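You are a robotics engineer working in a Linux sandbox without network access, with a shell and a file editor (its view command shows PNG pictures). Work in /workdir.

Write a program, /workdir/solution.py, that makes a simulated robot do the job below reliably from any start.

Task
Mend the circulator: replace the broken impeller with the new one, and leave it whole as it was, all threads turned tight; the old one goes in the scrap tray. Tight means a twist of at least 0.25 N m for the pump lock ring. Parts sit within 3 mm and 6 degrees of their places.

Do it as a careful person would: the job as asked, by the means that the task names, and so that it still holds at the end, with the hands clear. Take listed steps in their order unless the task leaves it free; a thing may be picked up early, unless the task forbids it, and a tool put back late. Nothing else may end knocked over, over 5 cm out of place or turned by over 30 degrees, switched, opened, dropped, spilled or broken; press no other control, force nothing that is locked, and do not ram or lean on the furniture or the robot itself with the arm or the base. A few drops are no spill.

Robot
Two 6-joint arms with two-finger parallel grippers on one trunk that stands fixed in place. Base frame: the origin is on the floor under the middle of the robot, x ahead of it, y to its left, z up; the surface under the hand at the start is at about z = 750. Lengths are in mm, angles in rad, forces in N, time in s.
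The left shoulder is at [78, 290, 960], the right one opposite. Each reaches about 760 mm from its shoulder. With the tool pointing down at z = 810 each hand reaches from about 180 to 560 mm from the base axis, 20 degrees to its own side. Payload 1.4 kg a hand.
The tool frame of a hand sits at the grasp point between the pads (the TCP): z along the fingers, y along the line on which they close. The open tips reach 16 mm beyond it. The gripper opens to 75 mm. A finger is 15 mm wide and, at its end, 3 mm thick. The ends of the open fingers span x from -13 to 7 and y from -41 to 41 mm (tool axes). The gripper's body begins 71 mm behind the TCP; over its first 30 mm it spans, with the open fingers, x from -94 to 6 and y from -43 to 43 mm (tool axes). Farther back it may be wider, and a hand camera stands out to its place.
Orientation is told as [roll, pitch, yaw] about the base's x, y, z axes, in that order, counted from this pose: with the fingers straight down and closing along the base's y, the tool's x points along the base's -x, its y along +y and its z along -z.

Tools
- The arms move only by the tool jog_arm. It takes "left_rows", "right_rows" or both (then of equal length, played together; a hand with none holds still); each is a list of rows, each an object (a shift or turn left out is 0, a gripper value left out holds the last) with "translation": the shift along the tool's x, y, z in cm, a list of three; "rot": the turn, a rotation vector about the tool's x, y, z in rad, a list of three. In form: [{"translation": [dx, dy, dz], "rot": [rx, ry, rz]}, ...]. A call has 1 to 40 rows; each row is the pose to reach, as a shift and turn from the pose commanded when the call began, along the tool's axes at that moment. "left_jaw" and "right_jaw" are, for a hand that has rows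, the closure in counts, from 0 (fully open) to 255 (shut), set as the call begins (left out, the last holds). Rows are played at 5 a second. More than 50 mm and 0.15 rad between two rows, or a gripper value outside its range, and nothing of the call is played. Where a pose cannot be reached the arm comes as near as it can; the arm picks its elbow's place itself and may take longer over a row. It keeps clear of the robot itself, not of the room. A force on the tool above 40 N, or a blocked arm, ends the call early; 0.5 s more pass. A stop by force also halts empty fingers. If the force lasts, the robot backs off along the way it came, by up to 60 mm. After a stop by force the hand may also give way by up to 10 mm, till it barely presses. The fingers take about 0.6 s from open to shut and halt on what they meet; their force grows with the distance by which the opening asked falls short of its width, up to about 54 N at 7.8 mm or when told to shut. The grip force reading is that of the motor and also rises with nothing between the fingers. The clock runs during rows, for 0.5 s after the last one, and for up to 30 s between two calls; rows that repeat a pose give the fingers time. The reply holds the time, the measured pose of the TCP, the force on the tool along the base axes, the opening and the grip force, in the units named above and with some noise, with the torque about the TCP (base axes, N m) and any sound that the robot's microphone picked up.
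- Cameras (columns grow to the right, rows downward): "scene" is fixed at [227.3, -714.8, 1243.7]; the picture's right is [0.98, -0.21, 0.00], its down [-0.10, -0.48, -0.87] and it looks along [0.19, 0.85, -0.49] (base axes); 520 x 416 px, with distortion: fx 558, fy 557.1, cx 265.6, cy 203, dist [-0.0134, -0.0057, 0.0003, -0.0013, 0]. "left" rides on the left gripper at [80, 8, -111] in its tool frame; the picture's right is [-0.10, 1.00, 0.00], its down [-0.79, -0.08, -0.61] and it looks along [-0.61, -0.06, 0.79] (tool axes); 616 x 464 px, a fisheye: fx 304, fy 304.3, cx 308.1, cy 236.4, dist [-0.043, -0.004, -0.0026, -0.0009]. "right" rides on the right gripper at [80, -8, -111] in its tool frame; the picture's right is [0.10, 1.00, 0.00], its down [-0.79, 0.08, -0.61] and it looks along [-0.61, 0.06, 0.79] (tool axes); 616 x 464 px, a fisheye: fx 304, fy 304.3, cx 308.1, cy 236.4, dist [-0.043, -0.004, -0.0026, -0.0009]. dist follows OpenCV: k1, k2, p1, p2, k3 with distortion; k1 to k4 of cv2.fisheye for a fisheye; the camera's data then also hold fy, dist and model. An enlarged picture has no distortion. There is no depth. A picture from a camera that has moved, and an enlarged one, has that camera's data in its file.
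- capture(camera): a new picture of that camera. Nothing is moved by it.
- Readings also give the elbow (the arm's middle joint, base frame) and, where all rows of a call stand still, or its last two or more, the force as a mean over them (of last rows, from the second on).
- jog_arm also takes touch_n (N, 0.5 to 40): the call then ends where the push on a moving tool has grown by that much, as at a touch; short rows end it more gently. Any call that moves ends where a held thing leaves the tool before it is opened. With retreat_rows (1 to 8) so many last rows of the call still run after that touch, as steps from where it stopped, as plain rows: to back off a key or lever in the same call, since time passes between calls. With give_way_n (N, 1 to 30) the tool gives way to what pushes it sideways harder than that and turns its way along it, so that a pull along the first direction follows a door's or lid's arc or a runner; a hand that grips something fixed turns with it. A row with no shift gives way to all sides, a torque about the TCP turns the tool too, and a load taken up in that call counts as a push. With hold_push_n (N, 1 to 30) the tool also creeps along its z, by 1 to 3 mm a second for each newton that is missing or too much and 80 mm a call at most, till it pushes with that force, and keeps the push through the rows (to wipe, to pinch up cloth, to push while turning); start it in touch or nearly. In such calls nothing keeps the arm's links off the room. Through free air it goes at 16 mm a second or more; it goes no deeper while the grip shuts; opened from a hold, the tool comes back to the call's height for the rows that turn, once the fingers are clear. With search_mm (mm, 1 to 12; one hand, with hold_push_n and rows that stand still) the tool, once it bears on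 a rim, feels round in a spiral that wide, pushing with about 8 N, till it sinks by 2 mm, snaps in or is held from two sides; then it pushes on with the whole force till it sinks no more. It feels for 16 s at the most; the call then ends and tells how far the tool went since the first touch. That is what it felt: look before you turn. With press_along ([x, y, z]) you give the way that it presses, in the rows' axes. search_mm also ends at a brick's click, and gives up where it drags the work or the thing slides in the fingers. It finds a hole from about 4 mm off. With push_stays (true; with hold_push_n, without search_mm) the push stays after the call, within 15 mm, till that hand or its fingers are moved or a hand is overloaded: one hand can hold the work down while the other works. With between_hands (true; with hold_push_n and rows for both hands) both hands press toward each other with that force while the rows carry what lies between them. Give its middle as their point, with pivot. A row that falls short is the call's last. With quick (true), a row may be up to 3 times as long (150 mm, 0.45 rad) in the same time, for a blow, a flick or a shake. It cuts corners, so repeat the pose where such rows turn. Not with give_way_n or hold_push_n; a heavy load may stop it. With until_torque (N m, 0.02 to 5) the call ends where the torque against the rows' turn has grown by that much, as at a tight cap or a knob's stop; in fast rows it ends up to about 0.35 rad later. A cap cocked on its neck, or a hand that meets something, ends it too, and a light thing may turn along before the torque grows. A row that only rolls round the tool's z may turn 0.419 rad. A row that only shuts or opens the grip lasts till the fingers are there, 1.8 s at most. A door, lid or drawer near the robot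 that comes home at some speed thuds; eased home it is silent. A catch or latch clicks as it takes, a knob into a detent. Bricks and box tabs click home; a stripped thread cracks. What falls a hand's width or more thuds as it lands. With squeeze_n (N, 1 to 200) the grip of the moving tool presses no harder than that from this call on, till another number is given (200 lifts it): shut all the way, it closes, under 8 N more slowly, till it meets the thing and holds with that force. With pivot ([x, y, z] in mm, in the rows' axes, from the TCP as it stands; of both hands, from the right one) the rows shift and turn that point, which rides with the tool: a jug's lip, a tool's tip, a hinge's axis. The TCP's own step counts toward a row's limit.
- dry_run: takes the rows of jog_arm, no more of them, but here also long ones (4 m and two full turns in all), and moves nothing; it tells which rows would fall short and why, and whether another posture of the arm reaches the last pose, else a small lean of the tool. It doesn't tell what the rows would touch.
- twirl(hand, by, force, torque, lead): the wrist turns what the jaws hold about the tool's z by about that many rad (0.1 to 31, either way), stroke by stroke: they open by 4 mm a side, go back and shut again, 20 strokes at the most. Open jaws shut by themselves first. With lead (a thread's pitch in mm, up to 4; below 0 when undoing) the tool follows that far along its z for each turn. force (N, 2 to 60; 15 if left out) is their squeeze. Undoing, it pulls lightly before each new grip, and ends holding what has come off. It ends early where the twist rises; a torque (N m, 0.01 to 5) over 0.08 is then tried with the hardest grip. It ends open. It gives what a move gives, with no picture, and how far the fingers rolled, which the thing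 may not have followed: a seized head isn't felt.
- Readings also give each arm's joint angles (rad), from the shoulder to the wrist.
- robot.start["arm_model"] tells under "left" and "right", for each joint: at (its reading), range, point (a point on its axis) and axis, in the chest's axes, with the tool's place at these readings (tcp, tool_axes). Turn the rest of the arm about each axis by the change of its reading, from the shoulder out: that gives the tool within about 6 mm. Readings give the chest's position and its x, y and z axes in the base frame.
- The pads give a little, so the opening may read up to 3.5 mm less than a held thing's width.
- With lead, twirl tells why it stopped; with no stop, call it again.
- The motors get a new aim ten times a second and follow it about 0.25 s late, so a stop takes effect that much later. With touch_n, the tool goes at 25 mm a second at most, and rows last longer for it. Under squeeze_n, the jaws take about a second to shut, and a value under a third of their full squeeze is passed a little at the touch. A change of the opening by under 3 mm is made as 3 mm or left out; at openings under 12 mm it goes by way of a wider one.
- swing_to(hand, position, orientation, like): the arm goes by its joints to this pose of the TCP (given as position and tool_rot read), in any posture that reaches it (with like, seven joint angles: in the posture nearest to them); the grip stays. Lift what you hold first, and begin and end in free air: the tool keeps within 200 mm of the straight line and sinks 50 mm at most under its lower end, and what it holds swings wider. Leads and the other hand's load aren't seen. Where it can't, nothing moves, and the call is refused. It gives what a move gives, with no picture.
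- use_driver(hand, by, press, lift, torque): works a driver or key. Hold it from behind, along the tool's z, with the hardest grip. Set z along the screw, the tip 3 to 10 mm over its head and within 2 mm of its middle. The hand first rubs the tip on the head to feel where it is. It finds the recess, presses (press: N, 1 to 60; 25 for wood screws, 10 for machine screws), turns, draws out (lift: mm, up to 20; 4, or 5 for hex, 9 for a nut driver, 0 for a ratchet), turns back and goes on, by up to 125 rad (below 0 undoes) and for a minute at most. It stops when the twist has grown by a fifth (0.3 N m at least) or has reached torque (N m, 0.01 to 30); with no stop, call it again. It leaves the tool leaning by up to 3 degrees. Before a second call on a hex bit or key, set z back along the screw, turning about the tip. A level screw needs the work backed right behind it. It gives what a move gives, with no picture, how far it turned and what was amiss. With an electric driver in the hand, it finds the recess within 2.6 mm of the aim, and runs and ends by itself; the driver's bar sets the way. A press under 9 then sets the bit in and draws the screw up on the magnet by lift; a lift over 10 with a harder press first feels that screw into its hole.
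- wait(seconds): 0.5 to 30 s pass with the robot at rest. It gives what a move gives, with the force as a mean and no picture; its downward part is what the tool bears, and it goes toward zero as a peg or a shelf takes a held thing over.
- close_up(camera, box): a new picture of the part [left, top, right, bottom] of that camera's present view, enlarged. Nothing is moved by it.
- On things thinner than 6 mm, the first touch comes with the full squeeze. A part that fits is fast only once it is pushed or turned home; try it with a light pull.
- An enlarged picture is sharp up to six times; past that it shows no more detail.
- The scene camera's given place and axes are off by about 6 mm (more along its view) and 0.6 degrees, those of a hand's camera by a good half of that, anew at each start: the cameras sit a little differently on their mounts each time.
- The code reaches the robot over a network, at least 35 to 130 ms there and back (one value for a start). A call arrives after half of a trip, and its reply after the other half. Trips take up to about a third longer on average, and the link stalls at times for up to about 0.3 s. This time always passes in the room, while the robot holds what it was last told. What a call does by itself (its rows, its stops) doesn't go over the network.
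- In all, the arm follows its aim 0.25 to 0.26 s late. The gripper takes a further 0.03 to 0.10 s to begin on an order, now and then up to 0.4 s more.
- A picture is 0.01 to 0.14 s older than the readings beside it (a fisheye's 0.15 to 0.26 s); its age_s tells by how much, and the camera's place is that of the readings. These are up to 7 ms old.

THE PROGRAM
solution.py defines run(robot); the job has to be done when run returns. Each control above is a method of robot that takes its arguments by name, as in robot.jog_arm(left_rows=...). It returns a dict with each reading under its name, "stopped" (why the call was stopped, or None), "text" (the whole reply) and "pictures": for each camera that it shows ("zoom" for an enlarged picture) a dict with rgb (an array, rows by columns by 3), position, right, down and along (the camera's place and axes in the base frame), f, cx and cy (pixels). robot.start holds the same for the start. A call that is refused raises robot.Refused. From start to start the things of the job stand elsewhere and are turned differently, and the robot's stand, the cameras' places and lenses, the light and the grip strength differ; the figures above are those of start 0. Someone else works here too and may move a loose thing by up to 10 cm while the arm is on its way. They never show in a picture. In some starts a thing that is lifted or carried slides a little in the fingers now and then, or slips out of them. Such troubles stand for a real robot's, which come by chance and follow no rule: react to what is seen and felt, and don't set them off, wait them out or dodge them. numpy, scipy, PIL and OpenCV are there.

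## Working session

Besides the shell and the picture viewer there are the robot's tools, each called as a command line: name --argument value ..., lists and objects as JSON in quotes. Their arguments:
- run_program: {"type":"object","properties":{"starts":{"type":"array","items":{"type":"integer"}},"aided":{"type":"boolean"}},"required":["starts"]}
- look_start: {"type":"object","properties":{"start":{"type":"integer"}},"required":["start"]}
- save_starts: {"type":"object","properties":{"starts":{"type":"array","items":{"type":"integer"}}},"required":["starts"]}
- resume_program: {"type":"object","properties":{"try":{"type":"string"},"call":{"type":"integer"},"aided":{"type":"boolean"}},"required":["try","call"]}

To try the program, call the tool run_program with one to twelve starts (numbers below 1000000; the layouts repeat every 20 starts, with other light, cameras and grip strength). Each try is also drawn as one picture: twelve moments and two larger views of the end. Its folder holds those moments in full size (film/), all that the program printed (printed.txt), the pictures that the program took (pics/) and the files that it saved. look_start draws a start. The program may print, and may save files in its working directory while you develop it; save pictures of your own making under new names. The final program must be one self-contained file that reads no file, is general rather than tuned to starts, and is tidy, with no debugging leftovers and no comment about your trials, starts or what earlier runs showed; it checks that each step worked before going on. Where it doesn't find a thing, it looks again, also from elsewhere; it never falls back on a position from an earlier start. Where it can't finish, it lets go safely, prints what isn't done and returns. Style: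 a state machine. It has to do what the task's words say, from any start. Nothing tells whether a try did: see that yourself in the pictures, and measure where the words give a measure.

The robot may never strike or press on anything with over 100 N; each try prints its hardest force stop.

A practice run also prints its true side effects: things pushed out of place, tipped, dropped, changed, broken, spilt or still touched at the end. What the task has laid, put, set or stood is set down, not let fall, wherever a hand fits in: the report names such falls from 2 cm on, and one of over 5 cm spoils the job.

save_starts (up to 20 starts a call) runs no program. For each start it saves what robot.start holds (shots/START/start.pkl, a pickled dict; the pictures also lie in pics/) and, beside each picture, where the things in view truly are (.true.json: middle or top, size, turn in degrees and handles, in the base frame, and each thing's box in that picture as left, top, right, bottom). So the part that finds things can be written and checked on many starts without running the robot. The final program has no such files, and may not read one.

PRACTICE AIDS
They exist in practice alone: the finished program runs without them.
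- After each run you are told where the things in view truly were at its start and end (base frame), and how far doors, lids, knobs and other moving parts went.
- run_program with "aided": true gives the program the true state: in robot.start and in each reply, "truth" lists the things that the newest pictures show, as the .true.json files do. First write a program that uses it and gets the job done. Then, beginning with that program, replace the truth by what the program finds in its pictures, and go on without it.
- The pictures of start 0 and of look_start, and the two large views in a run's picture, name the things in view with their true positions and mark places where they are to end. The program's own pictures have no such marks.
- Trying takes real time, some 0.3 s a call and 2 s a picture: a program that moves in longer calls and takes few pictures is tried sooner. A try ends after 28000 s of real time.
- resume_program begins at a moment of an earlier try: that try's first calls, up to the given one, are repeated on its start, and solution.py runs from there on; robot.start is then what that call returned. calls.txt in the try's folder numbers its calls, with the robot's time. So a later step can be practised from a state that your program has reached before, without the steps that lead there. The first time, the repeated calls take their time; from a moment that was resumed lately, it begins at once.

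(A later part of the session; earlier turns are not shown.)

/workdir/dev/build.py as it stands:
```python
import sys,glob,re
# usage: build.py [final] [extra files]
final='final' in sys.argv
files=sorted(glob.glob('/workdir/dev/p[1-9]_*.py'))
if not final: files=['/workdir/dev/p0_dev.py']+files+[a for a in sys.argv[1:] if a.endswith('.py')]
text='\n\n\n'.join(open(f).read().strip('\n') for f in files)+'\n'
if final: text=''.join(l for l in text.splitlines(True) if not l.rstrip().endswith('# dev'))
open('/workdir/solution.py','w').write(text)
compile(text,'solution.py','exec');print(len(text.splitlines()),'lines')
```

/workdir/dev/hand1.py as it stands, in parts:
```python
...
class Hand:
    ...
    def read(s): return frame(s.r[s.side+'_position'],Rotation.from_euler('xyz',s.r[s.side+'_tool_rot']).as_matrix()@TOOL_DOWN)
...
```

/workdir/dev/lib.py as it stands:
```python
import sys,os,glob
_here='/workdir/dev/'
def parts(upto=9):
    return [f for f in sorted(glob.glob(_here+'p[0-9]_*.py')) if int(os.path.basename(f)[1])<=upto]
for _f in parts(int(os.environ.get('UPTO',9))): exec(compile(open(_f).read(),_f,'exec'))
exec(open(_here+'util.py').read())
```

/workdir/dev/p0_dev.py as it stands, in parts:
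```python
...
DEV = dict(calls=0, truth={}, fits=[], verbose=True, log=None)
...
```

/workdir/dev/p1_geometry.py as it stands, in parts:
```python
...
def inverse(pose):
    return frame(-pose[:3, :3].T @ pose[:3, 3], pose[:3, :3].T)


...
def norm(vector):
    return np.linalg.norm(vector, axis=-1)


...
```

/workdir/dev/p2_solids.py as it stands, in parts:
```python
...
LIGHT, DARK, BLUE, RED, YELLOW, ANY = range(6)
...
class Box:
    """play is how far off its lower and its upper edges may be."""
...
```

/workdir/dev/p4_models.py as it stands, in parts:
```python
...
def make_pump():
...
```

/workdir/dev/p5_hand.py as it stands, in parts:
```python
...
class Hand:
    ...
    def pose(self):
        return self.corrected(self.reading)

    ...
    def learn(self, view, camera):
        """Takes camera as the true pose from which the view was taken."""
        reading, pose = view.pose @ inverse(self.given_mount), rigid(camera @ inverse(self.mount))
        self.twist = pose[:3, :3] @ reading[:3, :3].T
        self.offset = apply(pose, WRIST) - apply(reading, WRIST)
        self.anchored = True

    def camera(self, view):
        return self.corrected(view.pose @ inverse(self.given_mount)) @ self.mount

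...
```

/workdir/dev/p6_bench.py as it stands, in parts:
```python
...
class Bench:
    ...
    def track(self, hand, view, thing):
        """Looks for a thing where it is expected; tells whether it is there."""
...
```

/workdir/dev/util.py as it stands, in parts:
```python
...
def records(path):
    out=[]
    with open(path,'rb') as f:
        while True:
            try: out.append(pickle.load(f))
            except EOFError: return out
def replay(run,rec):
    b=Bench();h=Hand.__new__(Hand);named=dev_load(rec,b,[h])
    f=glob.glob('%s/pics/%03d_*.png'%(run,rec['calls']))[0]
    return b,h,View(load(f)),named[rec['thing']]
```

```bash
cd /workdir; cat dev/p6_bench.py dev/p7_planner.py
```

```text
# ---------------------------------------------------------------- what is known of the bench

class Bench:
    """Keeps track of the things on the table, by the hands' pictures. The pump anchors all poses."""

    def __init__(self):
        self.pump, self.tray = make_pump(), make_tray()
        self.ring, self.cover = make_ring(), make_cover()
        self.old = make_impeller('old impeller', ANY, YELLOW)
        self.new = make_impeller('new impeller', LIGHT, LIGHT)
        self.things = [self.pump, self.tray, self.ring, self.cover, self.old, self.new]
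        self.fitted = [self.old, self.cover, self.ring]
        self.tight = True
        self.bare = np.zeros(GRID.shape[:2], bool)

    def seat(self, part, height=0.0):
        return frame(self.pump.pose[:3, 3] + (part.seat + height) * UP)

    def astray(self, part):
        """How far the part is from its seat: sideways, upward and in tilt."""
        miss = part.pose[:3, 3] - self.seat(part)[:3, 3]
        return norm(miss[:2]), miss[2], angle_between(part.pose[:3, 2], UP)

    def in_order(self):
        """Whether all that is on the pump belongs there, and sits as it should."""
        for part, proper in zip(self.fitted, (self.new, self.cover, self.ring)):
            aside, above, tilt = self.astray(part)
            if part is not proper or aside > 2.5 or tilt > 0.07 or above > 2 + THREAD * (part is self.ring):
                return False
        return True

    def wanted(self):
        """The part that goes on the pump next, if one does."""
        return (self.new, self.cover, self.ring, None)[len(self.fitted)] if self.in_order() else None

    def scrapped(self):
        if self.old.pose is None or self.tray.pose is None:
            return False
        return (np.abs(apply(inverse(self.tray.pose), self.old.pose[:3, 3])) < (62, 47, 30)).all()

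    def undone(self):
        faults = [f'the {part.name} is not fitted' for part in (self.new, self.cover, self.ring) if part not in self.fitted]
        faults += ['the lock ring is not tight'] * (not self.tight)
        faults += ['the old impeller is not in the scrap tray'] * (not self.scrapped())
        return ', '.join(faults) or 'the work is not inspected'

    def tray_floor(self):
        return frame(apply(self.tray.pose, 4 * UP))

    def top(self):
        return TABLE + max([self.pump.size[2]] + [part.seat + part.size[2] for part in self.fitted])

    def on_pump(self, part, pump):
        """Where a fitted part is if the pump has this pose."""
        return raised(pump, part.seat) if part.pose is None else pump @ inverse(self.pump.pose) @ part.pose

    def screens(self, hand, view, thing=None, pose=None):
        """What may hide a thing at this pose: solids with their poses, all in the camera's frame."""
        to_camera = inverse(hand.camera(view))
        groups = [(gripper_solids(hand.gap), inverse(hand.mount))]
        for other in self.things:
            if other is thing or other is self.tray:
                continue
            if other is hand.held:
                groups.append((other.solids, inverse(hand.mount) @ hand.grasp))
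            elif other in self.fitted and thing is self.pump:
                groups.append((other.solids, pose @ self.on_pump(other, np.eye(4))))
            elif other.pose is not None:
                groups.append((other.solids, to_camera @ other.pose))
        return groups

    def match(self, hand, view, thing, guesses, reach, slack):
        """The best fit of a thing near the guesses, which are poses in the camera's frame."""
        dev_view(self, hand, view, thing, guesses)  # dev
        def screens(pose):
            return self.screens(hand, view, thing, pose)

        def refined(pose):
            fit = view.fit(thing.solids, pose, screens(pose), slack)
            if 0.4 < fit.share < 0.85:
                fit = view.fit(thing.solids, fit.pose, screens(fit.pose), slack)
            return fit.share * min(fit.count / 40, 1) * self.plausible(hand, view, thing, fit), fit

        ranked = sorted((view.shifted(thing.solids, guess, screens(guess), reach) for guess in guesses), key=first)
        merit, fit = max((refined(pose) for _, pose in ranked[-5:]), key=first, default=(0, None))
        dev_fit(view, thing, fit)  # dev
        return fit if merit > 0.6 else None

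    def plausible(self, hand, view, thing, fit):
        """Whether the thing can be where the fit has it, unlike its likenesses on the leaflet."""
        pose = hand.camera(view) @ fit.pose
        if thing is hand.held or thing in self.fitted:
            return True
        doubt = 1 if hand.anchored else 2
        return (abs(pose[2, 3] - TABLE - 4) < 20 * doubt and angle_between(pose[:3, 2], UP) < 0.13 * doubt
                and (thing is self.pump or pose[0, 3] < self.pump.pose[0, 3] + 170))

    def note(self, hand, view, thing, fit):
        pose = hand.camera(view) @ fit.pose
        if thing is self.pump:
            self.anchor(hand, view, pose)
        elif thing is self.tray:
            thing.pose = pose
        else:
            thing.pose = standing(pose[:3, 3], pose[:3, 2])
            if thing is hand.held:
                hand.grasp = hand.mount @ fit.pose

    def anchor(self, hand, view, seen):
        """Corrects the hand's readings by where the pump is seen, unless it is the pump that has moved."""
        camera, pump = hand.camera(view), self.pump
        level = turned(seen, aligning(seen[:3, 2], UP), apply(camera @ inverse(hand.mount), WRIST))
        level[2, 3] = TABLE
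        if pump.pose is None or hand.anchored and norm(apply(level @ inverse(pump.pose), pump.corners())
                                                      - pump.corners()).max() > 15:
            dev('pump placed', level[:3, 3], np.degrees(rotvec(level[:3, :3])))  # dev
            for part in self.fitted:
                pose = self.on_pump(part, level)
                part.pose = standing(pose[:3, 3], pose[:3, 2])
            pump.pose = level
        hand.learn(view, pump.pose @ inverse(seen) @ camera)

    def track(self, hand, view, thing):
        """Looks for a thing where it is expected; tells whether it is there."""
        if thing is hand.held:
            guess = inverse(hand.mount) @ hand.grasp
        else:
            guess = inverse(hand.camera(view)) @ thing.pose
        for reach in (5, 20):
            fit = self.match(hand, view, thing, [guess], reach, (reach, 0.06))
            if fit:
                self.note(hand, view, thing, fit)
                return True
        return False

    def spot(self, hand, view, thing):
        """Looks for a thing all over the table; tells whether it was found."""
        camera = hand.camera(view)
        colour, patch, radius = thing.beacon
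        tones, shown = view.from_above(camera, TABLE + patch[2])
        tone = tones[..., colour]
        blobs = cv2.GaussianBlur(tone, (0, 0), 0.5 * radius / CELL) - cv2.GaussianBlur(tone, (0, 0), radius / CELL)
        peaks = shown & (blobs == cv2.dilate(blobs, np.ones((9, 9))))
        places = GRID[peaks][np.argsort(-blobs[peaks])] + (TABLE + patch[2]) * UP
        if isinstance(thing, Part):
            places, yaws = places[:25], [0.0]
        else:
            places, yaws = places[:5], np.arange(0, 2 * np.pi, np.pi / 14)
        guesses = [inverse(camera) @ frame(place, rotation(yaw * UP)) @ frame(-np.array(patch))
                   for place in places for yaw in yaws]
        fit = self.match(hand, view, thing, guesses, 14, (10, 0.05) if hand.anchored else (30, 0.1))
        if fit:
            self.note(hand, view, thing, fit)
        return bool(fit)

    def find(self, hand, view, thing):
        return self.track(hand, view, thing) or thing is not hand.held and self.spot(hand, view, thing)

    def map_table(self, hand, view):
        """Notes which cells of the grid show nothing but the table's top."""
        camera = hand.camera(view)
        tones, shown = view.from_above(camera, TABLE)
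        points = apply(inverse(camera), GRID.reshape(-1, 3) + TABLE * UP)
        seen = shown & ~hidden(points, self.screens(hand, view)).reshape(shown.shape)
        seen = cv2.erode(seen.astype(np.uint8), np.ones((5, 5))) > 0
        if seen.sum() < 200:
            return
        light = tones[..., LIGHT]
        table = np.median(tones[seen & (light >= np.percentile(light[seen], 70))], axis=0)
        change = tones - table
        smooth = np.hypot(*np.gradient(light)) < 0.3
        plain = smooth & (change[..., LIGHT] > -3.5) & (np.abs(change[..., [BLUE, RED]]).max(-1) < 0.6)
        self.bare = np.where(seen, plain, self.bare)

    def room(self, part):
        """For each cell, how far the bare table reaches around it, leaving out the part itself."""
        _, labels = cv2.connectedComponents(self.bare.astype(np.uint8), connectivity=4)
        beside_pump = self.bare & (norm(GRID[..., :2] - self.pump.pose[:2, 3]) < 130)
        room = CELL * cv2.distanceTransform(np.pad(np.isin(labels, labels[beside_pump]), 1).astype(np.uint8),
                                            cv2.DIST_L2, 5)[1:-1, 1:-1]
        for other in (self.ring, self.cover, self.old, self.new):
            if other is not part and other.pose is not None:
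                room = np.minimum(room, norm(GRID[..., :2] - other.pose[:2, 3]) - other.size[0] / 2)
        return room

    def has_room(self, part, place):
        return self.room(part).flat[norm(GRID[..., :2] - place[:2, 3]).argmin()] >= part.opening / 2 + 8
# ---------------------------------------------------------------- how to hold and where to put

LEANS = (0.1, 0.2, 0.3, 0.4, 0.5)
YAWS = np.linspace(-1.3, 1.3, 27)
HULL = np.array([(x, y, -71) for x in (-94, -45, 6) for y in (-43, 0, 43)]
                + [(x, y, -90) for x in (55, 105) for y in (-25, 25)])
EASY = 0.3


def tool_for(place, yaw, grasp):
    """The tool's pose at which a part with this pose in the tool's frame stands at a place."""
    axes = aligning(tool_axes(yaw) @ grasp[:3, 2], UP) @ tool_axes(yaw)
    return place @ frame(-axes @ grasp[:3, 3], axes)


class Planner:
    """Chooses hands, postures and parking places."""

    def __init__(self, bench, hands):
        self.bench, self.hands = bench, hands

    def aloft(self, pose):
        """The pose raised to where the hand and its load pass over everything."""
        return raised(pose, max(0, self.bench.top() + 50 - pose[2, 3]))

    def ease(self, hand, place, grasp):
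        """For each yaw, the margin to the joints' stops (rad), the pump and the resting hand (dm)."""
        margins = []
        for yaw in YAWS:
            pose = tool_for(place, yaw, grasp)
            hull = apply(pose, HULL) - self.bench.pump.pose[:3, 3]
            to_pump = np.maximum(norm(hull[:, :2]) - 70, hull[:, 2] - 110).min()
            to_hand = min(norm((pose - other.rest)[:2, 3]) for other in self.hands if other is not hand) - 150
            margins.append(min(hand.leeway(pose), hand.leeway(self.aloft(pose)), to_pump / 100, to_hand / 100, EASY))
        return np.array(margins)

    def yaw(self, hand, place, grasp):
        return YAWS[np.argmax(self.ease(hand, place, grasp) - 0.1 * np.abs(YAWS))]

    def sweep(self, hand, place, grasp):
        """The ends of the widest turn that the hand can make about a place."""
        margins = self.ease(hand, place, grasp)
        free = margins >= min(0.15, margins.max() - 0.05)
        runs = np.cumsum(~free)
        turn = YAWS[free & (runs == np.bincount(runs[free]).argmax())]
        return turn[0], turn[-1]

    def grip(self, part, places, preferred):
        """The hand and the lean that suit all the places best."""
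        def merit(option):
            hand, lean = option
            grasp = part.grasp(lean)
            margin = min(self.ease(hand, place, grasp).max() for place in places)
            turn = np.ptp(self.sweep(hand, self.bench.seat(part), grasp)) if part is self.bench.ring else 0
            return margin + 0.1 * turn - 0.2 * abs(lean - 0.2) + 0.04 * (hand is preferred)

        return max(((hand, lean) for hand in self.hands for lean in LEANS), key=merit)

    def parking(self, hand):
        """A bare place on the near side of the table for what the hand holds."""
        room = self.bench.room(hand.held)[::4, ::4]
        places = GRID[::4, ::4] + TABLE * UP
        away = places - self.bench.pump.pose[:3, 3]
        merits = np.minimum(room, 65) / 100 - norm(away) / 1500
        merits[(room < hand.held.opening / 2 + 8) | (away[..., 0] > 40)] = -np.inf
        cells = [cell for cell in np.argsort(-merits, axis=None)[:80] if np.isfinite(merits.flat[cell])]
        options = [(self.ease(hand, place, hand.grasp).max(), merits.flat[cell], place)
                   for cell in cells for place in [frame(places.reshape(-1, 3)[cell])]]
        options = [(2 * margin + merit, place) for margin, merit, place in options if margin > 0.08]
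        if not options:
            raise Trouble(f'there is no room to park the {hand.held.name}')
        return max(options, key=first)[1]
```

```bash
cd /workdir; cat dev/p8_job.py
```

```text
# ---------------------------------------------------------------- the job

LOOKOUTS = ((300, 140, 1000, 0, 0.35), (260, 240, 960, 0.3, 0.3), (330, 50, 960, -0.3, 0.3), (210, 120, 960, 0, 0.1))
THREAD = 7.6
TIGHT = 0.55
State = Enum('State', 'SURVEY CHOOSE UNSCREW TAKE PARK SCRAP FIT SCREW_DOWN TIGHTEN INSPECT RECOVER DONE')


class Job:
    """A state machine. Each state's method does one step, checks it and returns the next state."""

    def __init__(self, robot):
        self.robot, self.bench = robot, Bench()
        self.hands = [Hand(robot, 'left'), Hand(robot, 'right')]
        self.planner = Planner(self.bench, self.hands)
        self.hand, self.part, self.lean = self.hands[0], None, LEANS[1]

    def run(self, state=State.SURVEY):
        visits = Counter()
        while state is not State.DONE:
            dev_state(self, state)  # dev
            visits[state] += 1
            if visits[state] > PATIENCE.get(state, 16):
                return self.give_up(f'{state.name} was tried too often')
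            try:
                state = getattr(self, state.name.lower())()
            except (Trouble, self.robot.Refused) as trouble:
                print(f'{state.name}: {trouble}')
                dev('TROUBLE', trouble)  # dev
                state = State.RECOVER
        print('The circulator has its new impeller and is tight; the old one is in the scrap tray.')

    # ---- states

    def survey(self):
        bench = self.bench
        for hand in reversed(self.hands):
            self.employ(hand)
            for view in self.lookouts():
                if not hand.calibrated:
                    hand.calibrate(view)
                if hand.calibrated and bench.spot(hand, view, bench.pump):
                    break
            else:
                raise Trouble(f'the {hand.side} camera does not show the pump and the fingers')
            for thing in (bench.tray, bench.new):
                if thing.pose is None:
                    bench.spot(hand, view, thing)
            bench.map_table(hand, hand.lens)
            bench.map_table(hand, view)
        return State.CHOOSE

    def choose(self):
        bench, held = self.bench, self.hand.held
        if held:
            return State.SCRAP if held is bench.old else State.FIT if held is bench.wanted() else State.PARK
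        if not bench.in_order():
            self.part = bench.fitted[-1]
            return State.UNSCREW if self.part is bench.ring else State.TAKE
        self.part = bench.wanted() if bench.scrapped() else bench.old
        if self.part:
            return State.TAKE
        return State.INSPECT if bench.tight else State.SCREW_DOWN

    def unscrew(self):
        bench, ring = self.bench, self.bench.ring
        bench.tight = False
        self.visit(ring, [bench.seat(ring)])
        low, high = self.planner.sweep(self.hand, bench.seat(ring), ring.grasp(self.lean))
        self.come_down(ring, low)
        for _ in range(int(30 / (high - low))):
            height = bench.astray(ring)[1]
            self.grip(ring)
            self.turn(high - low)
            if height + (high - low) * PITCH > THREAD + 0.3 and self.lift():
                return State.CHOOSE
            self.swing_back(low)
        raise Trouble('the lock ring does not come off')

    def take(self):
        bench, part = self.bench, self.part
        if part not in bench.fitted:
            self.locate(part)
        if part is bench.old:
            self.locate(bench.tray)
        yaw = self.visit(part, [part.pose, bench.tray.pose if part is bench.old else bench.seat(part)])
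        self.come_down(part, yaw)
        self.grip(part)
        if not self.lift():
            self.release()
            raise Trouble(f'the {part.name} is stuck')
        return State.CHOOSE

    def park(self):
        bench, hand = self.bench, self.hand
        for _ in range(4):
            place = self.planner.parking(hand)
            yaw = self.planner.yaw(hand, place, hand.grasp)
            self.travel(tool_for(place, yaw, hand.grasp))
            bench.map_table(hand, hand.picture())
            if bench.has_room(hand.held, place):
                self.set_down(place, yaw)
                return State.CHOOSE
        raise Trouble(f'no place is free for the {hand.held.name}')

    def scrap(self):
        bench, hand = self.bench, self.hand
        self.locate(bench.tray)
        yaw = self.planner.yaw(hand, bench.tray_floor(), hand.grasp)
        self.hover(bench.tray, lambda: tool_for(bench.tray_floor(), yaw, hand.grasp))
        self.set_down(bench.tray_floor(), yaw)
        return State.CHOOSE

    def fit(self):
        bench, hand, part = self.bench, self.hand, self.hand.held
        if part is bench.ring:
            low, yaw = self.planner.sweep(hand, bench.seat(part), hand.grasp)
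        else:
            yaw = self.planner.yaw(hand, bench.seat(part), hand.grasp)
        rest = THREAD if part is bench.ring else 0

        def aim(height=part.entry - part.seat):
            return tool_for(bench.seat(part, height), yaw, hand.grasp)

        self.hover(part, aim)
        self.line_up(part, aim)
        self.lower(aim(rest))
        self.look(part)
        if bench.astray(part)[1] > rest + 1.5:
            hand.jog([hand.pose] * 2, hold_push_n=12, search_mm=3)
            self.look(part)
        if bench.astray(part)[1] > rest + 1.5:
            raise Trouble(f'the {part.name} does not go home')
        if part is bench.ring:
            self.turn(low - yaw, until_torque=0.3)
        bench.fitted.append(part)
        self.release()
        self.withdraw(part)
        return State.CHOOSE

    def screw_down(self):
        bench, ring = self.bench, self.bench.ring
        self.visit(ring, [bench.seat(ring)])
        low, high = self.planner.sweep(self.hand, bench.seat(ring), ring.grasp(self.lean))
        self.come_down(ring, high)
        for _ in range(int(30 / (high - low))):
            near_seat = bench.astray(ring)[1] < (high - low) * PITCH + 0.6
            self.grip(ring)
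            if self.turn(low - high, 0.06 if near_seat else 0.14, until_torque=0.3):
                self.swing_back((low + high) / 2)
                return State.TIGHTEN
            self.swing_back(high)
        raise Trouble('the lock ring does not screw down')

    def tighten(self):
        bench, hand, ring = self.bench, self.hand, self.bench.ring
        if bench.astray(ring)[1] > 1.2:
            print('The lock ring binds above its seat.')
            return State.UNSCREW
        self.grip(ring)
        twists = [0.0]
        while twists[-1] < TIGHT and len(twists) < 20 and sum(twist > 0.35 for twist in twists) < 5:
            self.turn(-0.04, 0.02)
            twists.append(hand.sense('torque')[2])
        bench.tight = twists[-1] > 0.4
        dev('twists', twists)  # dev
        self.release()
        self.withdraw(ring)
        return State.CHOOSE

    def inspect(self):
        bench = self.bench
        self.look(bench.ring)
        self.look(bench.cover)
        bench.tight = abs(bench.astray(bench.ring)[1]) < 1.2
        self.locate(bench.old)
        self.visit(bench.old, [bench.old.pose])
        self.look(bench.tray)
        if not (bench.in_order() and bench.tight and bench.scrapped()):
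            return State.CHOOSE
        self.employ(None)
        return State.DONE

    def recover(self):
        hand = self.hand
        if hand.held and (hand.held in self.bench.fitted or not hand.holds()):
            self.release()
        if hand.anchored:
            hand.move(self.planner.aloft(hand.pose), stride=10)
        return State.CHOOSE if all(hand.anchored for hand in self.hands) else State.SURVEY

    def give_up(self, reason):
        print(f'Not finished, because {reason}: {self.bench.undone()}.')
        try:
            if self.hand.held:
                self.park()
            self.employ(None)
        except (Trouble, self.robot.Refused) as trouble:
            print(f'The hands are not clear: {trouble}.')

    # ---- finding

    def lookouts(self):
        """The hand's whole views from one lookout after the other."""
        for lookout in LOOKOUTS:
            self.travel(self.hand.posture(*lookout))
            yield self.hand.picture()

    def locate(self, thing):
        """Searches the table with either hand for a thing whose place is not known."""
        bench = self.bench
        if thing.pose is not None:
            return
        for hand in [self.hand] + [hand for hand in self.hands if hand is not self.hand and not self.hand.held]:
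            self.employ(hand)
            for view in self.lookouts():
                bench.find(hand, view, bench.pump)
                if bench.spot(hand, view, thing):
                    return
        raise Trouble(f'the {thing.name} is not to be found')

    def look(self, thing):
        """Takes a close look at a thing, and at the pump if that is near it."""
        bench, hand = self.bench, self.hand
        if hand.held:
            hand.held.pose = hand.pose @ hand.grasp
        things = [bench.pump, thing] if norm((thing.pose - bench.pump.pose)[:2, 3]) < 90 else [thing]
        view = hand.picture(np.vstack([each.corners() for each in things]))
        missed = [each for each in things if not bench.track(hand, view, each)]
        if missed:
            view = hand.picture()
            missed = [each for each in missed if not bench.find(hand, view, each)]
        dev('look', thing.name, 'from pump', (thing.pose - bench.pump.pose)[:3, 3], 'tilt', np.degrees(thing.pose[:2, 2]), 'in tool', (inverse(hand.pose) @ thing.pose)[:3, 3], 'error', hand.offset, np.degrees(rotvec(hand.twist))); dev_show()  # dev
        if missed:
            if missed[0] not in (bench.pump, hand.held, *bench.fitted):
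                missed[0].pose = None
            raise Trouble(f'the {missed[0].name} is not where it was')

    # ---- moving

    def employ(self, hand):
        """Sends the hand at work to rest, unless it is the one asked for."""
        if hand is not self.hand:
            self.travel(self.hand.rest)
            self.hand = hand or self.hand

    def move(self, *targets, **options):
        if self.hand.move(*targets, **options):
            raise Trouble(f'the {self.hand.side} hand was stopped: {self.hand.reply["stopped"]}')
        if self.hand.held and not self.hand.holds():
            raise Trouble(f'the {self.hand.held.name} has slipped')

    def travel(self, target):
        """Rises and crosses the table, to end above the target."""
        self.move(self.planner.aloft(self.hand.pose), self.planner.aloft(target))

    def hover(self, thing, aim):
        """Goes above aim(), until a look at the thing bears that place out."""
        for _ in range(3):
            self.travel(aim())
            self.look(thing)
            if norm((aim() - self.hand.pose)[:2, 3]) < 15:
                return
        raise Trouble(f'the hand does not get above the {thing.name}')

    def visit(self, part, places):
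        """Brings the hand that suits these places above the part and returns its yaw."""
        hand, self.lean = self.planner.grip(part, places, self.hand)
        self.employ(hand)
        yaw = self.planner.yaw(hand, part.pose, part.grasp(self.lean))
        dev('plan', hand.side, self.lean, yaw)  # dev
        if abs(hand.gap - part.opening) > 3:
            hand.set_gap(part.opening)
        self.hover(part, lambda: self.hold(part, yaw))
        return yaw

    def hold(self, part, yaw):
        return tool_for(part.pose, yaw, part.grasp(self.lean))

    def descend(self, part, aim, heights):
        """Sinks to these heights over aim(), with a look at the part from each."""
        for height in heights:
            self.move(raised(aim(), height + 4), stride=15)
            self.move(raised(aim(), height))
            self.look(part)
            if norm((aim() - self.hand.pose)[:2, 3]) > 12:
                raise Trouble(f'the {part.name} has moved')

    def come_down(self, part, yaw):
        """Brings the open fingers around the part."""
        self.travel(self.hold(part, yaw))
        self.descend(part, lambda: self.hold(part, yaw), (34, 16))
        for height in (9, 4, 0.5):
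            self.move(raised(self.hold(part, yaw), height))
        self.hand.settle(self.hold(part, yaw), 2.2)

    def line_up(self, part, aim):
        """Brings the held part to just above aim(), true to within a part of a millimetre."""
        self.descend(part, aim, (18, 9))
        for height in np.linspace(6, 2, 5):
            self.move(raised(aim(), height))
            if height < 5 and norm((aim() - self.hand.pose)[:2, 3]) < 0.6:
                self.look(part)
                if norm((aim() - self.hand.pose)[:2, 3]) < 0.8:
                    break

    def lower(self, target):
        """Sinks straight down until the load bears, at the target's height or near it."""
        hand = self.hand
        for _ in range(4):
            before = hand.pose
            hand.move(raised(before, min(target[2, 3] - before[2, 3], 0) - 10), stride=3, touch_n=4)
            if before[2, 3] - hand.pose[2, 3] < 1.5:
                break

    def set_down(self, place, yaw):
        hand, part = self.hand, self.hand.held
        self.move(raised(tool_for(place, yaw, hand.grasp), 20), stride=15)
        self.lower(tool_for(place, yaw, hand.grasp))
        if (hand.pose @ hand.grasp)[2, 3] > place[2, 3] + 12:
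            raise Trouble(f'something lies under the {part.name}')
        self.release()
        self.withdraw(part)

    def withdraw(self, part):
        self.move(raised(self.hand.pose, 30), self.planner.aloft(raised(self.hand.pose, 30)), stride=12)
        self.look(part)

    # ---- holding

    def grip(self, part):
        hand = self.hand
        hand.set_gap(0, part.squeeze)
        hand.held, hand.grasp = part, part.grasp(self.lean)
        if not hand.holds():
            self.release()
            raise Trouble(f'the fingers have missed the {part.name}')

    def release(self):
        hand, part = self.hand, self.hand.held
        part.pose = standing((hand.pose @ hand.grasp)[:3, 3])
        hand.set_gap(part.opening)
        hand.held = None

    def lift(self):
        """Draws the held part straight up; tells whether it has come."""
        bench, hand, part = self.bench, self.hand, self.hand.held
        if part in bench.fitted:
            start = hand.pose
            if hand.move(raised(start, 24), stride=3, touch_n=12) and hand.holds():
                hand.move(start)
                return False
            bench.fitted.remove(part)
        self.move(self.planner.aloft(raised(hand.pose, 10)), stride=12)
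        return True

    def turn(self, angle, step=0.14, lead=PITCH, **options):
        """Turns the hand about the pump's axis, following the thread; tells whether it was stopped."""
        start, count = self.hand.pose, int(abs(angle) / step) + 1
        return self.hand.play([raised(turned(start, rotation(part * UP), self.bench.pump.pose[:3, 3]), part * lead)
                               for part in angle * np.arange(1, count + 1) / count], **options)

    def swing_back(self, yaw):
        """Lets go of the ring and brings the open fingers around it at this yaw."""
        ring = self.bench.ring
        self.release()
        self.turn(rotvec(self.hold(ring, yaw)[:3, :3] @ self.hand.pose[:3, :3].T)[2], lead=0)
        self.look(ring)
        if norm((self.hold(ring, yaw) - self.hand.pose)[:3, 3]) > 12:
            raise Trouble('the lock ring has moved')
        self.hand.settle(self.hold(ring, yaw), 2.2)


PATIENCE = {State.CHOOSE: 60, State.SURVEY: 3}


def run(robot):
    Job(robot).run()
```

```bash
cd /workdir; cat dev/util.py dev/resume.py dev/x6.py dev/mont.py; ls runs; ls runs/017_start5; grep -n "look\|fit" runs/017_start5/log.txt | head -80
```

```text
import json,cv2,numpy as np,pickle,glob
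def load(path):
    d=json.load(open(path[:-4]+'.json'))
    d={k:(np.array(v,float) if isinstance(v,list) else v) for k,v in d.items()}
    d['rgb']=cv2.imread(path)[...,::-1].copy()
    return d
def truths(i):
    T={}
    for cam in ['scene','left','right']:
        for t in json.load(open(f'/workdir/shots/{i}/pics/000_{cam}.true.json'))['things']: T[t['name']]=t
    return T
def start(i): return pickle.load(open(f'/workdir/shots/{i}/start.pkl','rb'))
def overlay(v,scale=2,crop=None,size=None,text=''):
    rows,now,normals,miss,matched,weight=v.debug
    im=cv2.resize(v.rgb.astype(np.uint8),None,fx=scale,fy=scale,interpolation=cv2.INTER_CUBIC)
    for p,k in zip(now,matched): cv2.circle(im,tuple(int(round(x)) for x in (p+.5)*scale-.5),1,(0,255,0) if k else (255,0,255),-1)
    if crop:
        c=((now.min(0)+now.max(0))/2*scale).astype(int);h=int(np.ptp(now,axis=0).max()*scale/2+crop)
        im=cv2.getRectSubPix(im,(2*h,2*h),(float(c[0]),float(c[1])))
    if size: im=cv2.resize(im,(size,size),interpolation=cv2.INTER_AREA)
    cv2.putText(im,text,(3,16),0,.55,(255,0,0),2)
    return im
def sheet(ims,cols,out='/tmp/m.png'):
    ims=list(ims)
    while len(ims)%cols: ims.append(np.zeros_like(ims[0]))
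    cv2.imwrite(out,np.vstack([np.hstack(ims[i:i+cols]) for i in range(0,len(ims),cols)])[...,::-1])
np.set_printoptions(precision=2,suppress=True,linewidth=200)
def records(path):
    out=[]
    with open(path,'rb') as f:
        while True:
            try: out.append(pickle.load(f))
            except EOFError: return out
def replay(run,rec):
    b=Bench();h=Hand.__new__(Hand);named=dev_load(rec,b,[h])
    f=glob.glob('%s/pics/%03d_*.png'%(run,rec['calls']))[0]
    return b,h,View(load(f)),named[rec['thing']]
# usage: resume.py run_dir call [STATE] [extra.py]
import sys,pickle,base64,subprocess,zlib
run,call=sys.argv[1],int(sys.argv[2])
recs=[]
with open(run+'/states.pkl','rb') as f:
    while True:
        try: recs.append(pickle.load(f))
        except EOFError: break
d=[r for r in recs if r['calls']==call][-1]
rest=sys.argv[3:]
if rest and not rest[0].endswith('.py'): d['state']=rest.pop(0)
open('/tmp/x_resume.py','w').write('''BLOB=%r
def resumed(robot):
    import base64,zlib
    d=pickle.loads(zlib.decompress(base64.b64decode(BLOB)))
    job=Job.__new__(Job);job.robot,job.bench=robot,Bench();job.hands=[Hand.__new__(Hand),Hand.__new__(Hand)]
    job.planner=Planner(job.bench,job.hands);named=dev_load(d,job.bench,job.hands)
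    for h in job.hands: h.robot=robot;h.reply=robot.capture(camera=h.side);h.lens=View(h.reply['pictures'][h.side])
    r=robot.wait(seconds=.5)
    for h in job.hands: h.reply=r
    DEV['calls']=d['calls']+3
    job.hand=job.hands[d['hand']=='right'];job.part=named.get(d['part']);job.lean=d['lean']
    job.bench.bare=np.unpackbits(d['bare'])[:job.bench.bare.size].reshape(job.bench.bare.shape)>0
    return job,State[d['state']]
def run(robot):
    job,state=resumed(robot);job.run(state)
'''%base64.b64encode(zlib.compress(pickle.dumps(d))))
subprocess.run(['python3','/workdir/dev/build.py','/tmp/x_resume.py']+rest);print(d['state'],d['part'])
def run(robot):
    job=Job(robot);job.survey();b=job.bench;ring=b.ring
    job.visit(ring,[b.seat(ring)])
    h=job.hand;lean=job.lean
    low,high=job.planner.sweep(h,b.seat(ring),ring.grasp(lean))
    job.travel(job.hold(ring,low));job.descend(ring,lambda: job.hold(ring,low),(34,))
    for yaw in list(np.linspace(low,high,5))+[(low+high)/2,low]:
        job.move(raised(job.hold(ring,yaw),20));job.look(ring)
        dev('SAMPLE',h.side,lean,yaw,h.offset,np.degrees(rotvec(h.twist)),'pad',apply(h.pose,PAD)-apply(h.reading,PAD),'z',h.pose[:3,2],'q',h.sense('joint angles'))
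    job.move(raised(h.pose,40))
import sys,cv2,numpy as np
# usage: mont.py out cols size files...
out=sys.argv[1];cols=int(sys.argv[2]);sz=int(sys.argv[3])
ims=[]
for f in sys.argv[4:]:
    im=cv2.imread(f);h,w=im.shape[:2];k=sz/max(h,w)
    im=cv2.resize(im,(int(w*k),int(h*k)),interpolation=cv2.INTER_AREA)
    c=np.zeros((sz,sz,3),np.uint8);c[:im.shape[0],:im.shape[1]]=im
    cv2.putText(c,f.split('/')[-1][:-4],(3,14),0,0.5,(0,0,255),1);ims.append(c)
while len(ims)%cols: ims.append(np.zeros_like(ims[0]))
cv2.imwrite(out,np.vstack([np.hstack(ims[i:i+cols]) for i in range(0,len(ims),cols)]))
002_start0
003_start0
004_start4
005_start4
006_start4
007_start4
008_start4
009_start0
010_start15
010_start6
011_start4
012_start4
013_start4
014_start15
014_start26
014_start4
015_start0
015_start1
015_start11
015_start14
015_start16
015_start18
015_start19
015_start2
015_start3
015_start5
015_start7
015_start9
016_start0
016_start15
016_start4
016_start5
017_start0
017_start1
017_start13
017_start15
017_start2
017_start5
017_start7
017_start9
calls.txt
film
film.png
fit_001.jpg
fit_004.jpg
fit_005.jpg
fit_008.jpg
fit_010.jpg
fit_012.jpg
fit_014.jpg
fit_016.jpg
fit_018.jpg
fit_020.jpg
fit_022.jpg
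fit_024.jpg
log.txt
looks.pkl
pics
printed.txt
solution.py
4:   fit 1 (001) pump 0.9 343
6:   fit 2 (001) scrap tray 0.86 219
7:   fit 3 (001) new impeller 0.73 95
11:   fit 4 (004) pump 0.89 389
14:   fit 5 (005) pump 0.21 103
15:   fit 6 (005) pump 0.86 388
17:   fit 7 (005) lock ring 0.93 150
18:   look lock ring from pump [-0.34  0.06 70.33] tilt [-0.41  0.26] in tool [ 37.16 -20.02  80.66] error [-45.77  -5.27   3.49] [ 0.48 -4.46  5.02]
21:   fit 8 (008) pump 0.72 320
23:   fit 9 (008) lock ring 0.99 136
24:   look lock ring from pump [-1.24  1.04 68.29] tilt [-2.49  2.24] in tool [34.37 -4.63 80.52] error [-45.77  -5.27  -0.23] [-1.77 -6.54  5.11]
29:   fit 10 (010) pump 0.85 385
31:   fit 11 (010) lock ring 0.9 145
32:   look lock ring from pump [-0.15  0.1  70.35] tilt [-0.5  0.4] in tool [18.48 -1.07 49.24] error [-45.77  -5.27   3.3 ] [ 0.4  -4.42  5.03]
35:   fit 12 (012) pump 0.84 386
36:   fit 13 (012) lock ring 0.91 147
37:   look lock ring from pump [-0.13  0.08 70.38] tilt [-0.57  0.45] in tool [ 9.05  1.23 35.21] error [-45.79  -5.78   3.48] [ 0.4  -4.46  4.96]
41:   fit 14 (014) pump 0.98 443
42:   fit 15 (014) lock ring 0.91 147
43:   look lock ring from pump [-0.19  0.26 70.97] tilt [-0.25  0.13] in tool [11.2  -3.22 38.21] error [-44.4   -5.77   4.23] [ 0.69 -4.07  5.31]
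47:   fit 16 (016) pump 0.93 417
48:   fit 17 (016) lock ring 0.95 153
49:   look lock ring from pump [-0.11  0.09 70.68] tilt [-0.43  0.13] in tool [10.1   1.18 37.52] error [-44.44  -6.26   3.68] [ 0.5  -4.22  5.18]
53:   fit 18 (018) pump 0.94 402
54:   fit 19 (018) lock ring 0.93 149
55:   look lock ring from pump [-0.15  0.04 70.64] tilt [-0.34  0.1 ] in tool [13.91  1.96 40.14] error [-44.71  -7.42   3.9 ] [ 0.55 -4.24  5.1 ]
59:   fit 20 (020) pump 0.85 358
60:   fit 21 (020) lock ring 0.95 138
61:   look lock ring from pump [-0.74  0.83 69.32] tilt [-1.72  1.39] in tool [13.54  0.2  41.81] error [-50.65  -1.33   1.52] [-1.09 -5.68  4.35]
65:   fit 22 (022) pump 0.94 420
66:   fit 23 (022) lock ring 0.97 155
67:   look lock ring from pump [-0.12  0.06 70.65] tilt [-0.44  0.21] in tool [ 9.27  2.97 35.88] error [-45.64  -8.25   3.86] [ 0.52 -4.29  4.91]
71:   fit 24 (024) pump 0.84 385
72:   fit 25 (024) lock ring 0.92 146
73:   look lock ring from pump [-0.16  0.12 70.41] tilt [-0.51  0.43] in tool [11.25 -0.89 40.75] error [-46.47  -6.33   3.35] [ 0.42 -4.42  4.96]
```

```bash
cd /workdir; python3 dev/mont.py /tmp/m.png 2 800 runs/017_start5/fit_008.jpg runs/017_start5/fit_014.jpg runs/017_start5/fit_020.jpg runs/017_start5/fit_012.jpg
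```

```text
(no output)
```

View /tmp/m.png

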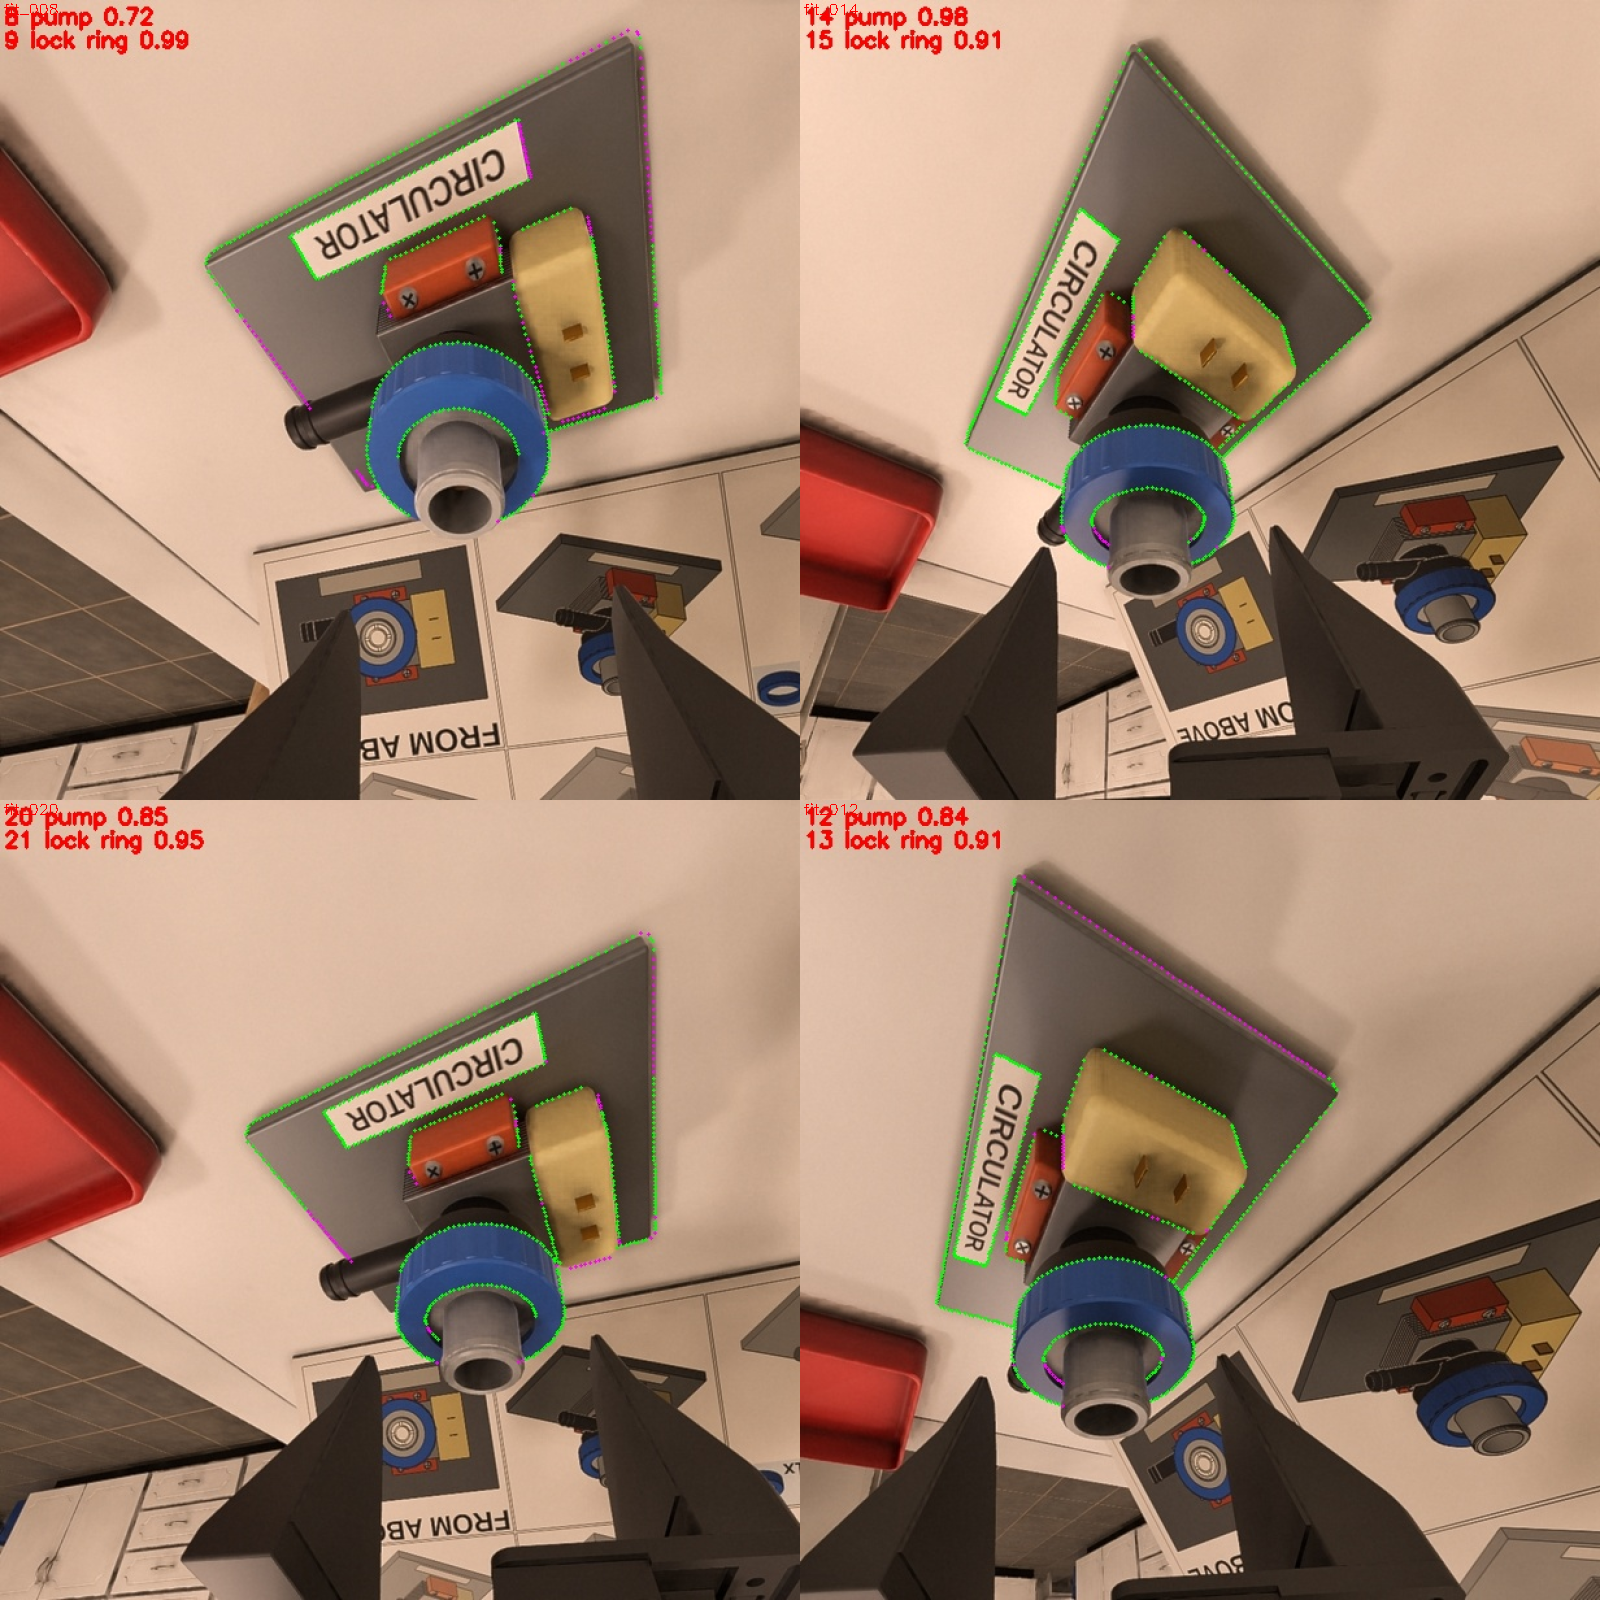

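```bash
cd /workdir; cat > /tmp/ev.py <<'EOF'
import time
exec(open('/workdir/dev/lib.py').read())
DEV['save']=False; DEV['log']=open('/dev/null','w')
def cases():
    for run in sorted(glob.glob('/workdir/runs/017_*')):
        recs=records(run+'/looks.pkl')
        for a,b in zip(recs,recs[1:]):
            if a['thing']=='pump' and b['thing']=='lock ring' and a['calls']==b['calls'] and not a['spot']:
                yield run,a
CASES=list(cases())
def evaluate(name,solids=None,quiet=False):
    out=[];t=time.time()
    for run,rec in CASES:
        b,h,v,th=replay(run,rec)
        if solids: b.pump.solids=solids
        shares=[]
        om=b.match
        def m(*a):
            f=om(*a); shares.append(f.share if f else 0); return f
        b.match=m
        b.anchor=lambda hand,view,seen: hand.learn(view,b.pump.pose@inverse(seen)@hand.camera(view))
        ok=b.track(h,v,b.pump); s=shares[-1]
        ok2=b.track(h,v,b.ring)
        d=(b.ring.pose-b.pump.pose)[:3,3]
        out.append((*d,*np.degrees(b.ring.pose[:2,2]),s,ok))
        if not quiet and (abs(d[2]-70.6)>.6 or norm(d[:2])>.6 or not ok): print(run[-12:],rec['calls'],np.array(out[-1]))
    out=np.array(out);print(name,len(out),'mean',out.mean(0),'std',out.std(0),'max',np.abs(out-np.median(out,0)).max(0),'%.2fs'%((time.time()-t)/len(out)))
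    return out
EOF
cat > /tmp/t6.py <<'EOF'
exec(open('/tmp/ev.py').read())
evaluate('A')
s=make_pump().solids
class Top(Box):
    def outline(self,eye):
        r=Box.outline(self,eye); return r[r[:,2]>8]
s[0]=Top((-75, -55, 2.5), (75, 55, 12.1), DARK, 1, (1.2, 0.3))
evaluate('B',s)
EOF
python3 /tmp/t6.py
```

```text
Traceback (most recent call last):
  File "/tmp/t6.py", line 2, in <module>
    evaluate('A')
    ~~~~~~~~^^^^^
  File "<string>", line 14, in evaluate
  File "<string>", line 36, in replay
IndexError: list index out of range
```

```bash
cd /workdir; ls runs/017_start5/pics; head -30 runs/017_start5/calls.txt | cut -c1-200; python3 - <<'EOF'
exec(open('/workdir/dev/lib.py').read())
for r in records('runs/017_start5/looks.pkl'): print(r['calls'],r['thing'],end='; ')
EOF
```

```text
000_left.json
000_left.png
000_right.json
000_right.png
000_scene.json
000_scene.png
003_right.json
003_right.png
007_left.json
007_left.png
010_zoom.json
010_zoom.png
012_zoom.json
012_zoom.png
017_zoom.json
017_zoom.png
019_zoom.json
019_zoom.png
021_zoom.json
021_zoom.png
024_zoom.json
024_zoom.png
026_zoom.json
026_zoom.png
028_zoom.json
028_zoom.png
031_zoom.json
031_zoom.png
033_zoom.json
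033_zoom.png
1 2.6 s jog_arm
2 4.2 s jog_arm
3 4.3 s capture
4 14.3 s jog_arm
5 16.9 s jog_arm
6 17.0 s capture
7 24.7 s jog_arm
8 24.8 s close_up
9 26.5 s jog_arm
10 26.5 s close_up
11 29.3 s jog_arm
12 30.7 s jog_arm
13 31.7 s jog_arm
14 31.8 s close_up
15 33.1 s jog_arm
16 33.2 s close_up
17 34.8 s jog_arm
18 34.9 s close_up
19 36.4 s jog_arm
20 36.5 s close_up
21 38.0 s jog_arm
22 38.1 s close_up
23 39.6 s jog_arm
24 39.7 s close_up
25 41.4 s jog_arm
26 41.5 s close_up
27 43.5 s jog_arm
28 43.5 s close_up
29 45.2 s jog_arm
3 pump; 3 scrap tray; 3 new impeller; 6 pump; 8 pump; 8 pump; 8 lock ring; 10 pump; 10 lock ring; 14 pump; 14 lock ring; 16 pump; 16 lock ring; 18 pump; 18 lock ring; 20 pump; 20 lock ring; 22 pump; 22 lock ring; 24 pump; 24 lock ring; 26 pump; 26 lock ring; 28 pump; 28 lock ring; 
```

```bash
cd /workdir; python3 - <<'EOF'
s=open('dev/util.py').read()
s=s.replace("""    f=glob.glob('%s/pics/%03d_*.png'%(run,rec['calls']))[0]
""","""    f=picture_of(run,rec['calls'])
""").replace("def replay(","""def picture_of(run,call):
    calls=[int(l.split()[0]) for l in open(run+'/calls.txt') if l.split()[-1] in ('capture','close_up')]
    files=[f for f in sorted(glob.glob(run+'/pics/*.png'),key=lambda f:int(f.split('/')[-1].split('_')[0])) if '/000_' not in f]
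    return files[calls.index(call)-len(calls)]
def replay(""")
open('dev/util.py','w').write(s)
EOF
python3 /tmp/t6.py
```

```text
s/017_start1 16 [-0.36 -0.11 69.91 -0.61 -0.35  0.89  1.  ]
s/017_start1 18 [-0.31  0.18 69.97  0.06  0.04  0.93  1.  ]
s/017_start1 24 [-0.33  0.2  69.89 -0.07  0.14  0.91  1.  ]
/017_start13 18 [-1.23  1.78 68.59 -2.17  3.01  0.8   1.  ]
/017_start13 24 [-0.86  1.49 68.86 -1.87  2.43  0.78  1.  ]
s/017_start5 10 [-1.24  1.05 68.32 -2.48  2.29  0.72  1.  ]
s/017_start5 24 [-0.74  0.83 69.32 -1.72  1.39  0.85  1.  ]
s/017_start9 17 [-1.24 -0.36 68.99 -1.61  0.98  0.8   1.  ]
s/017_start9 19 [-1.39 -0.51 68.88 -2.05  1.05  0.84  1.  ]
s/017_start9 31 [-1.25 -0.45 69.15 -1.59  1.09  0.82  1.  ]
A 73 mean [-0.24  0.04 70.25 -0.32  0.21  0.91  1.  ] std [0.34 0.36 0.5  0.58 0.62 0.07 0.  ] max [1.24 1.74 2.08 2.36 2.97 0.19 0.  ] 0.32s
s/017_start0 27 [-1.15  1.04 68.31 -1.85  2.75  0.72  1.  ]
s/017_start1 16 [-0.38 -0.11 69.75 -0.75 -0.23  0.94  1.  ]
s/017_start1 18 [-0.3   0.15 69.97  0.09  0.02  0.91  1.  ]
s/017_start1 24 [-0.39  0.83 68.81 -0.68  1.1   0.89  1.  ]
/017_start13 8 [-0.27  1.08 68.86 -0.44  1.49  0.83  1.  ]
/017_start13 18 [-1.28  1.85 68.48 -2.39  3.11  0.77  1.  ]
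/017_start13 22 [-0.33  0.05 69.76 -0.89 -0.52  0.99  1.  ]
/017_start13 24 [-1.1   1.63 68.65 -2.39  2.72  0.76  1.  ]
s/017_start5 8 [-1.39  0.66 67.55 -2.89  2.36  0.62  1.  ]
s/017_start5 10 [-1.33  1.06 67.96 -2.85  2.34  0.7   1.  ]
s/017_start5 22 [-1.35  0.74 68.34 -3.36  2.57  0.62  1.  ]
s/017_start5 24 [-0.88  0.88 69.23 -2.    1.48  0.81  1.  ]
s/017_start7 8 [-0.13  1.03 68.53 -0.47  1.41  0.82  1.  ]
s/017_start7 20 [-0.45 -0.27 69.88 -0.69 -0.32  0.99  1.  ]
B 73 mean [-0.28  0.12 70.09 -0.45  0.34  0.93  1.  ] std [0.35 0.43 0.69 0.74 0.82 0.09 0.  ] max [1.21 1.79 2.78 3.13 3.09 0.36 0.  ] 0.32s
```

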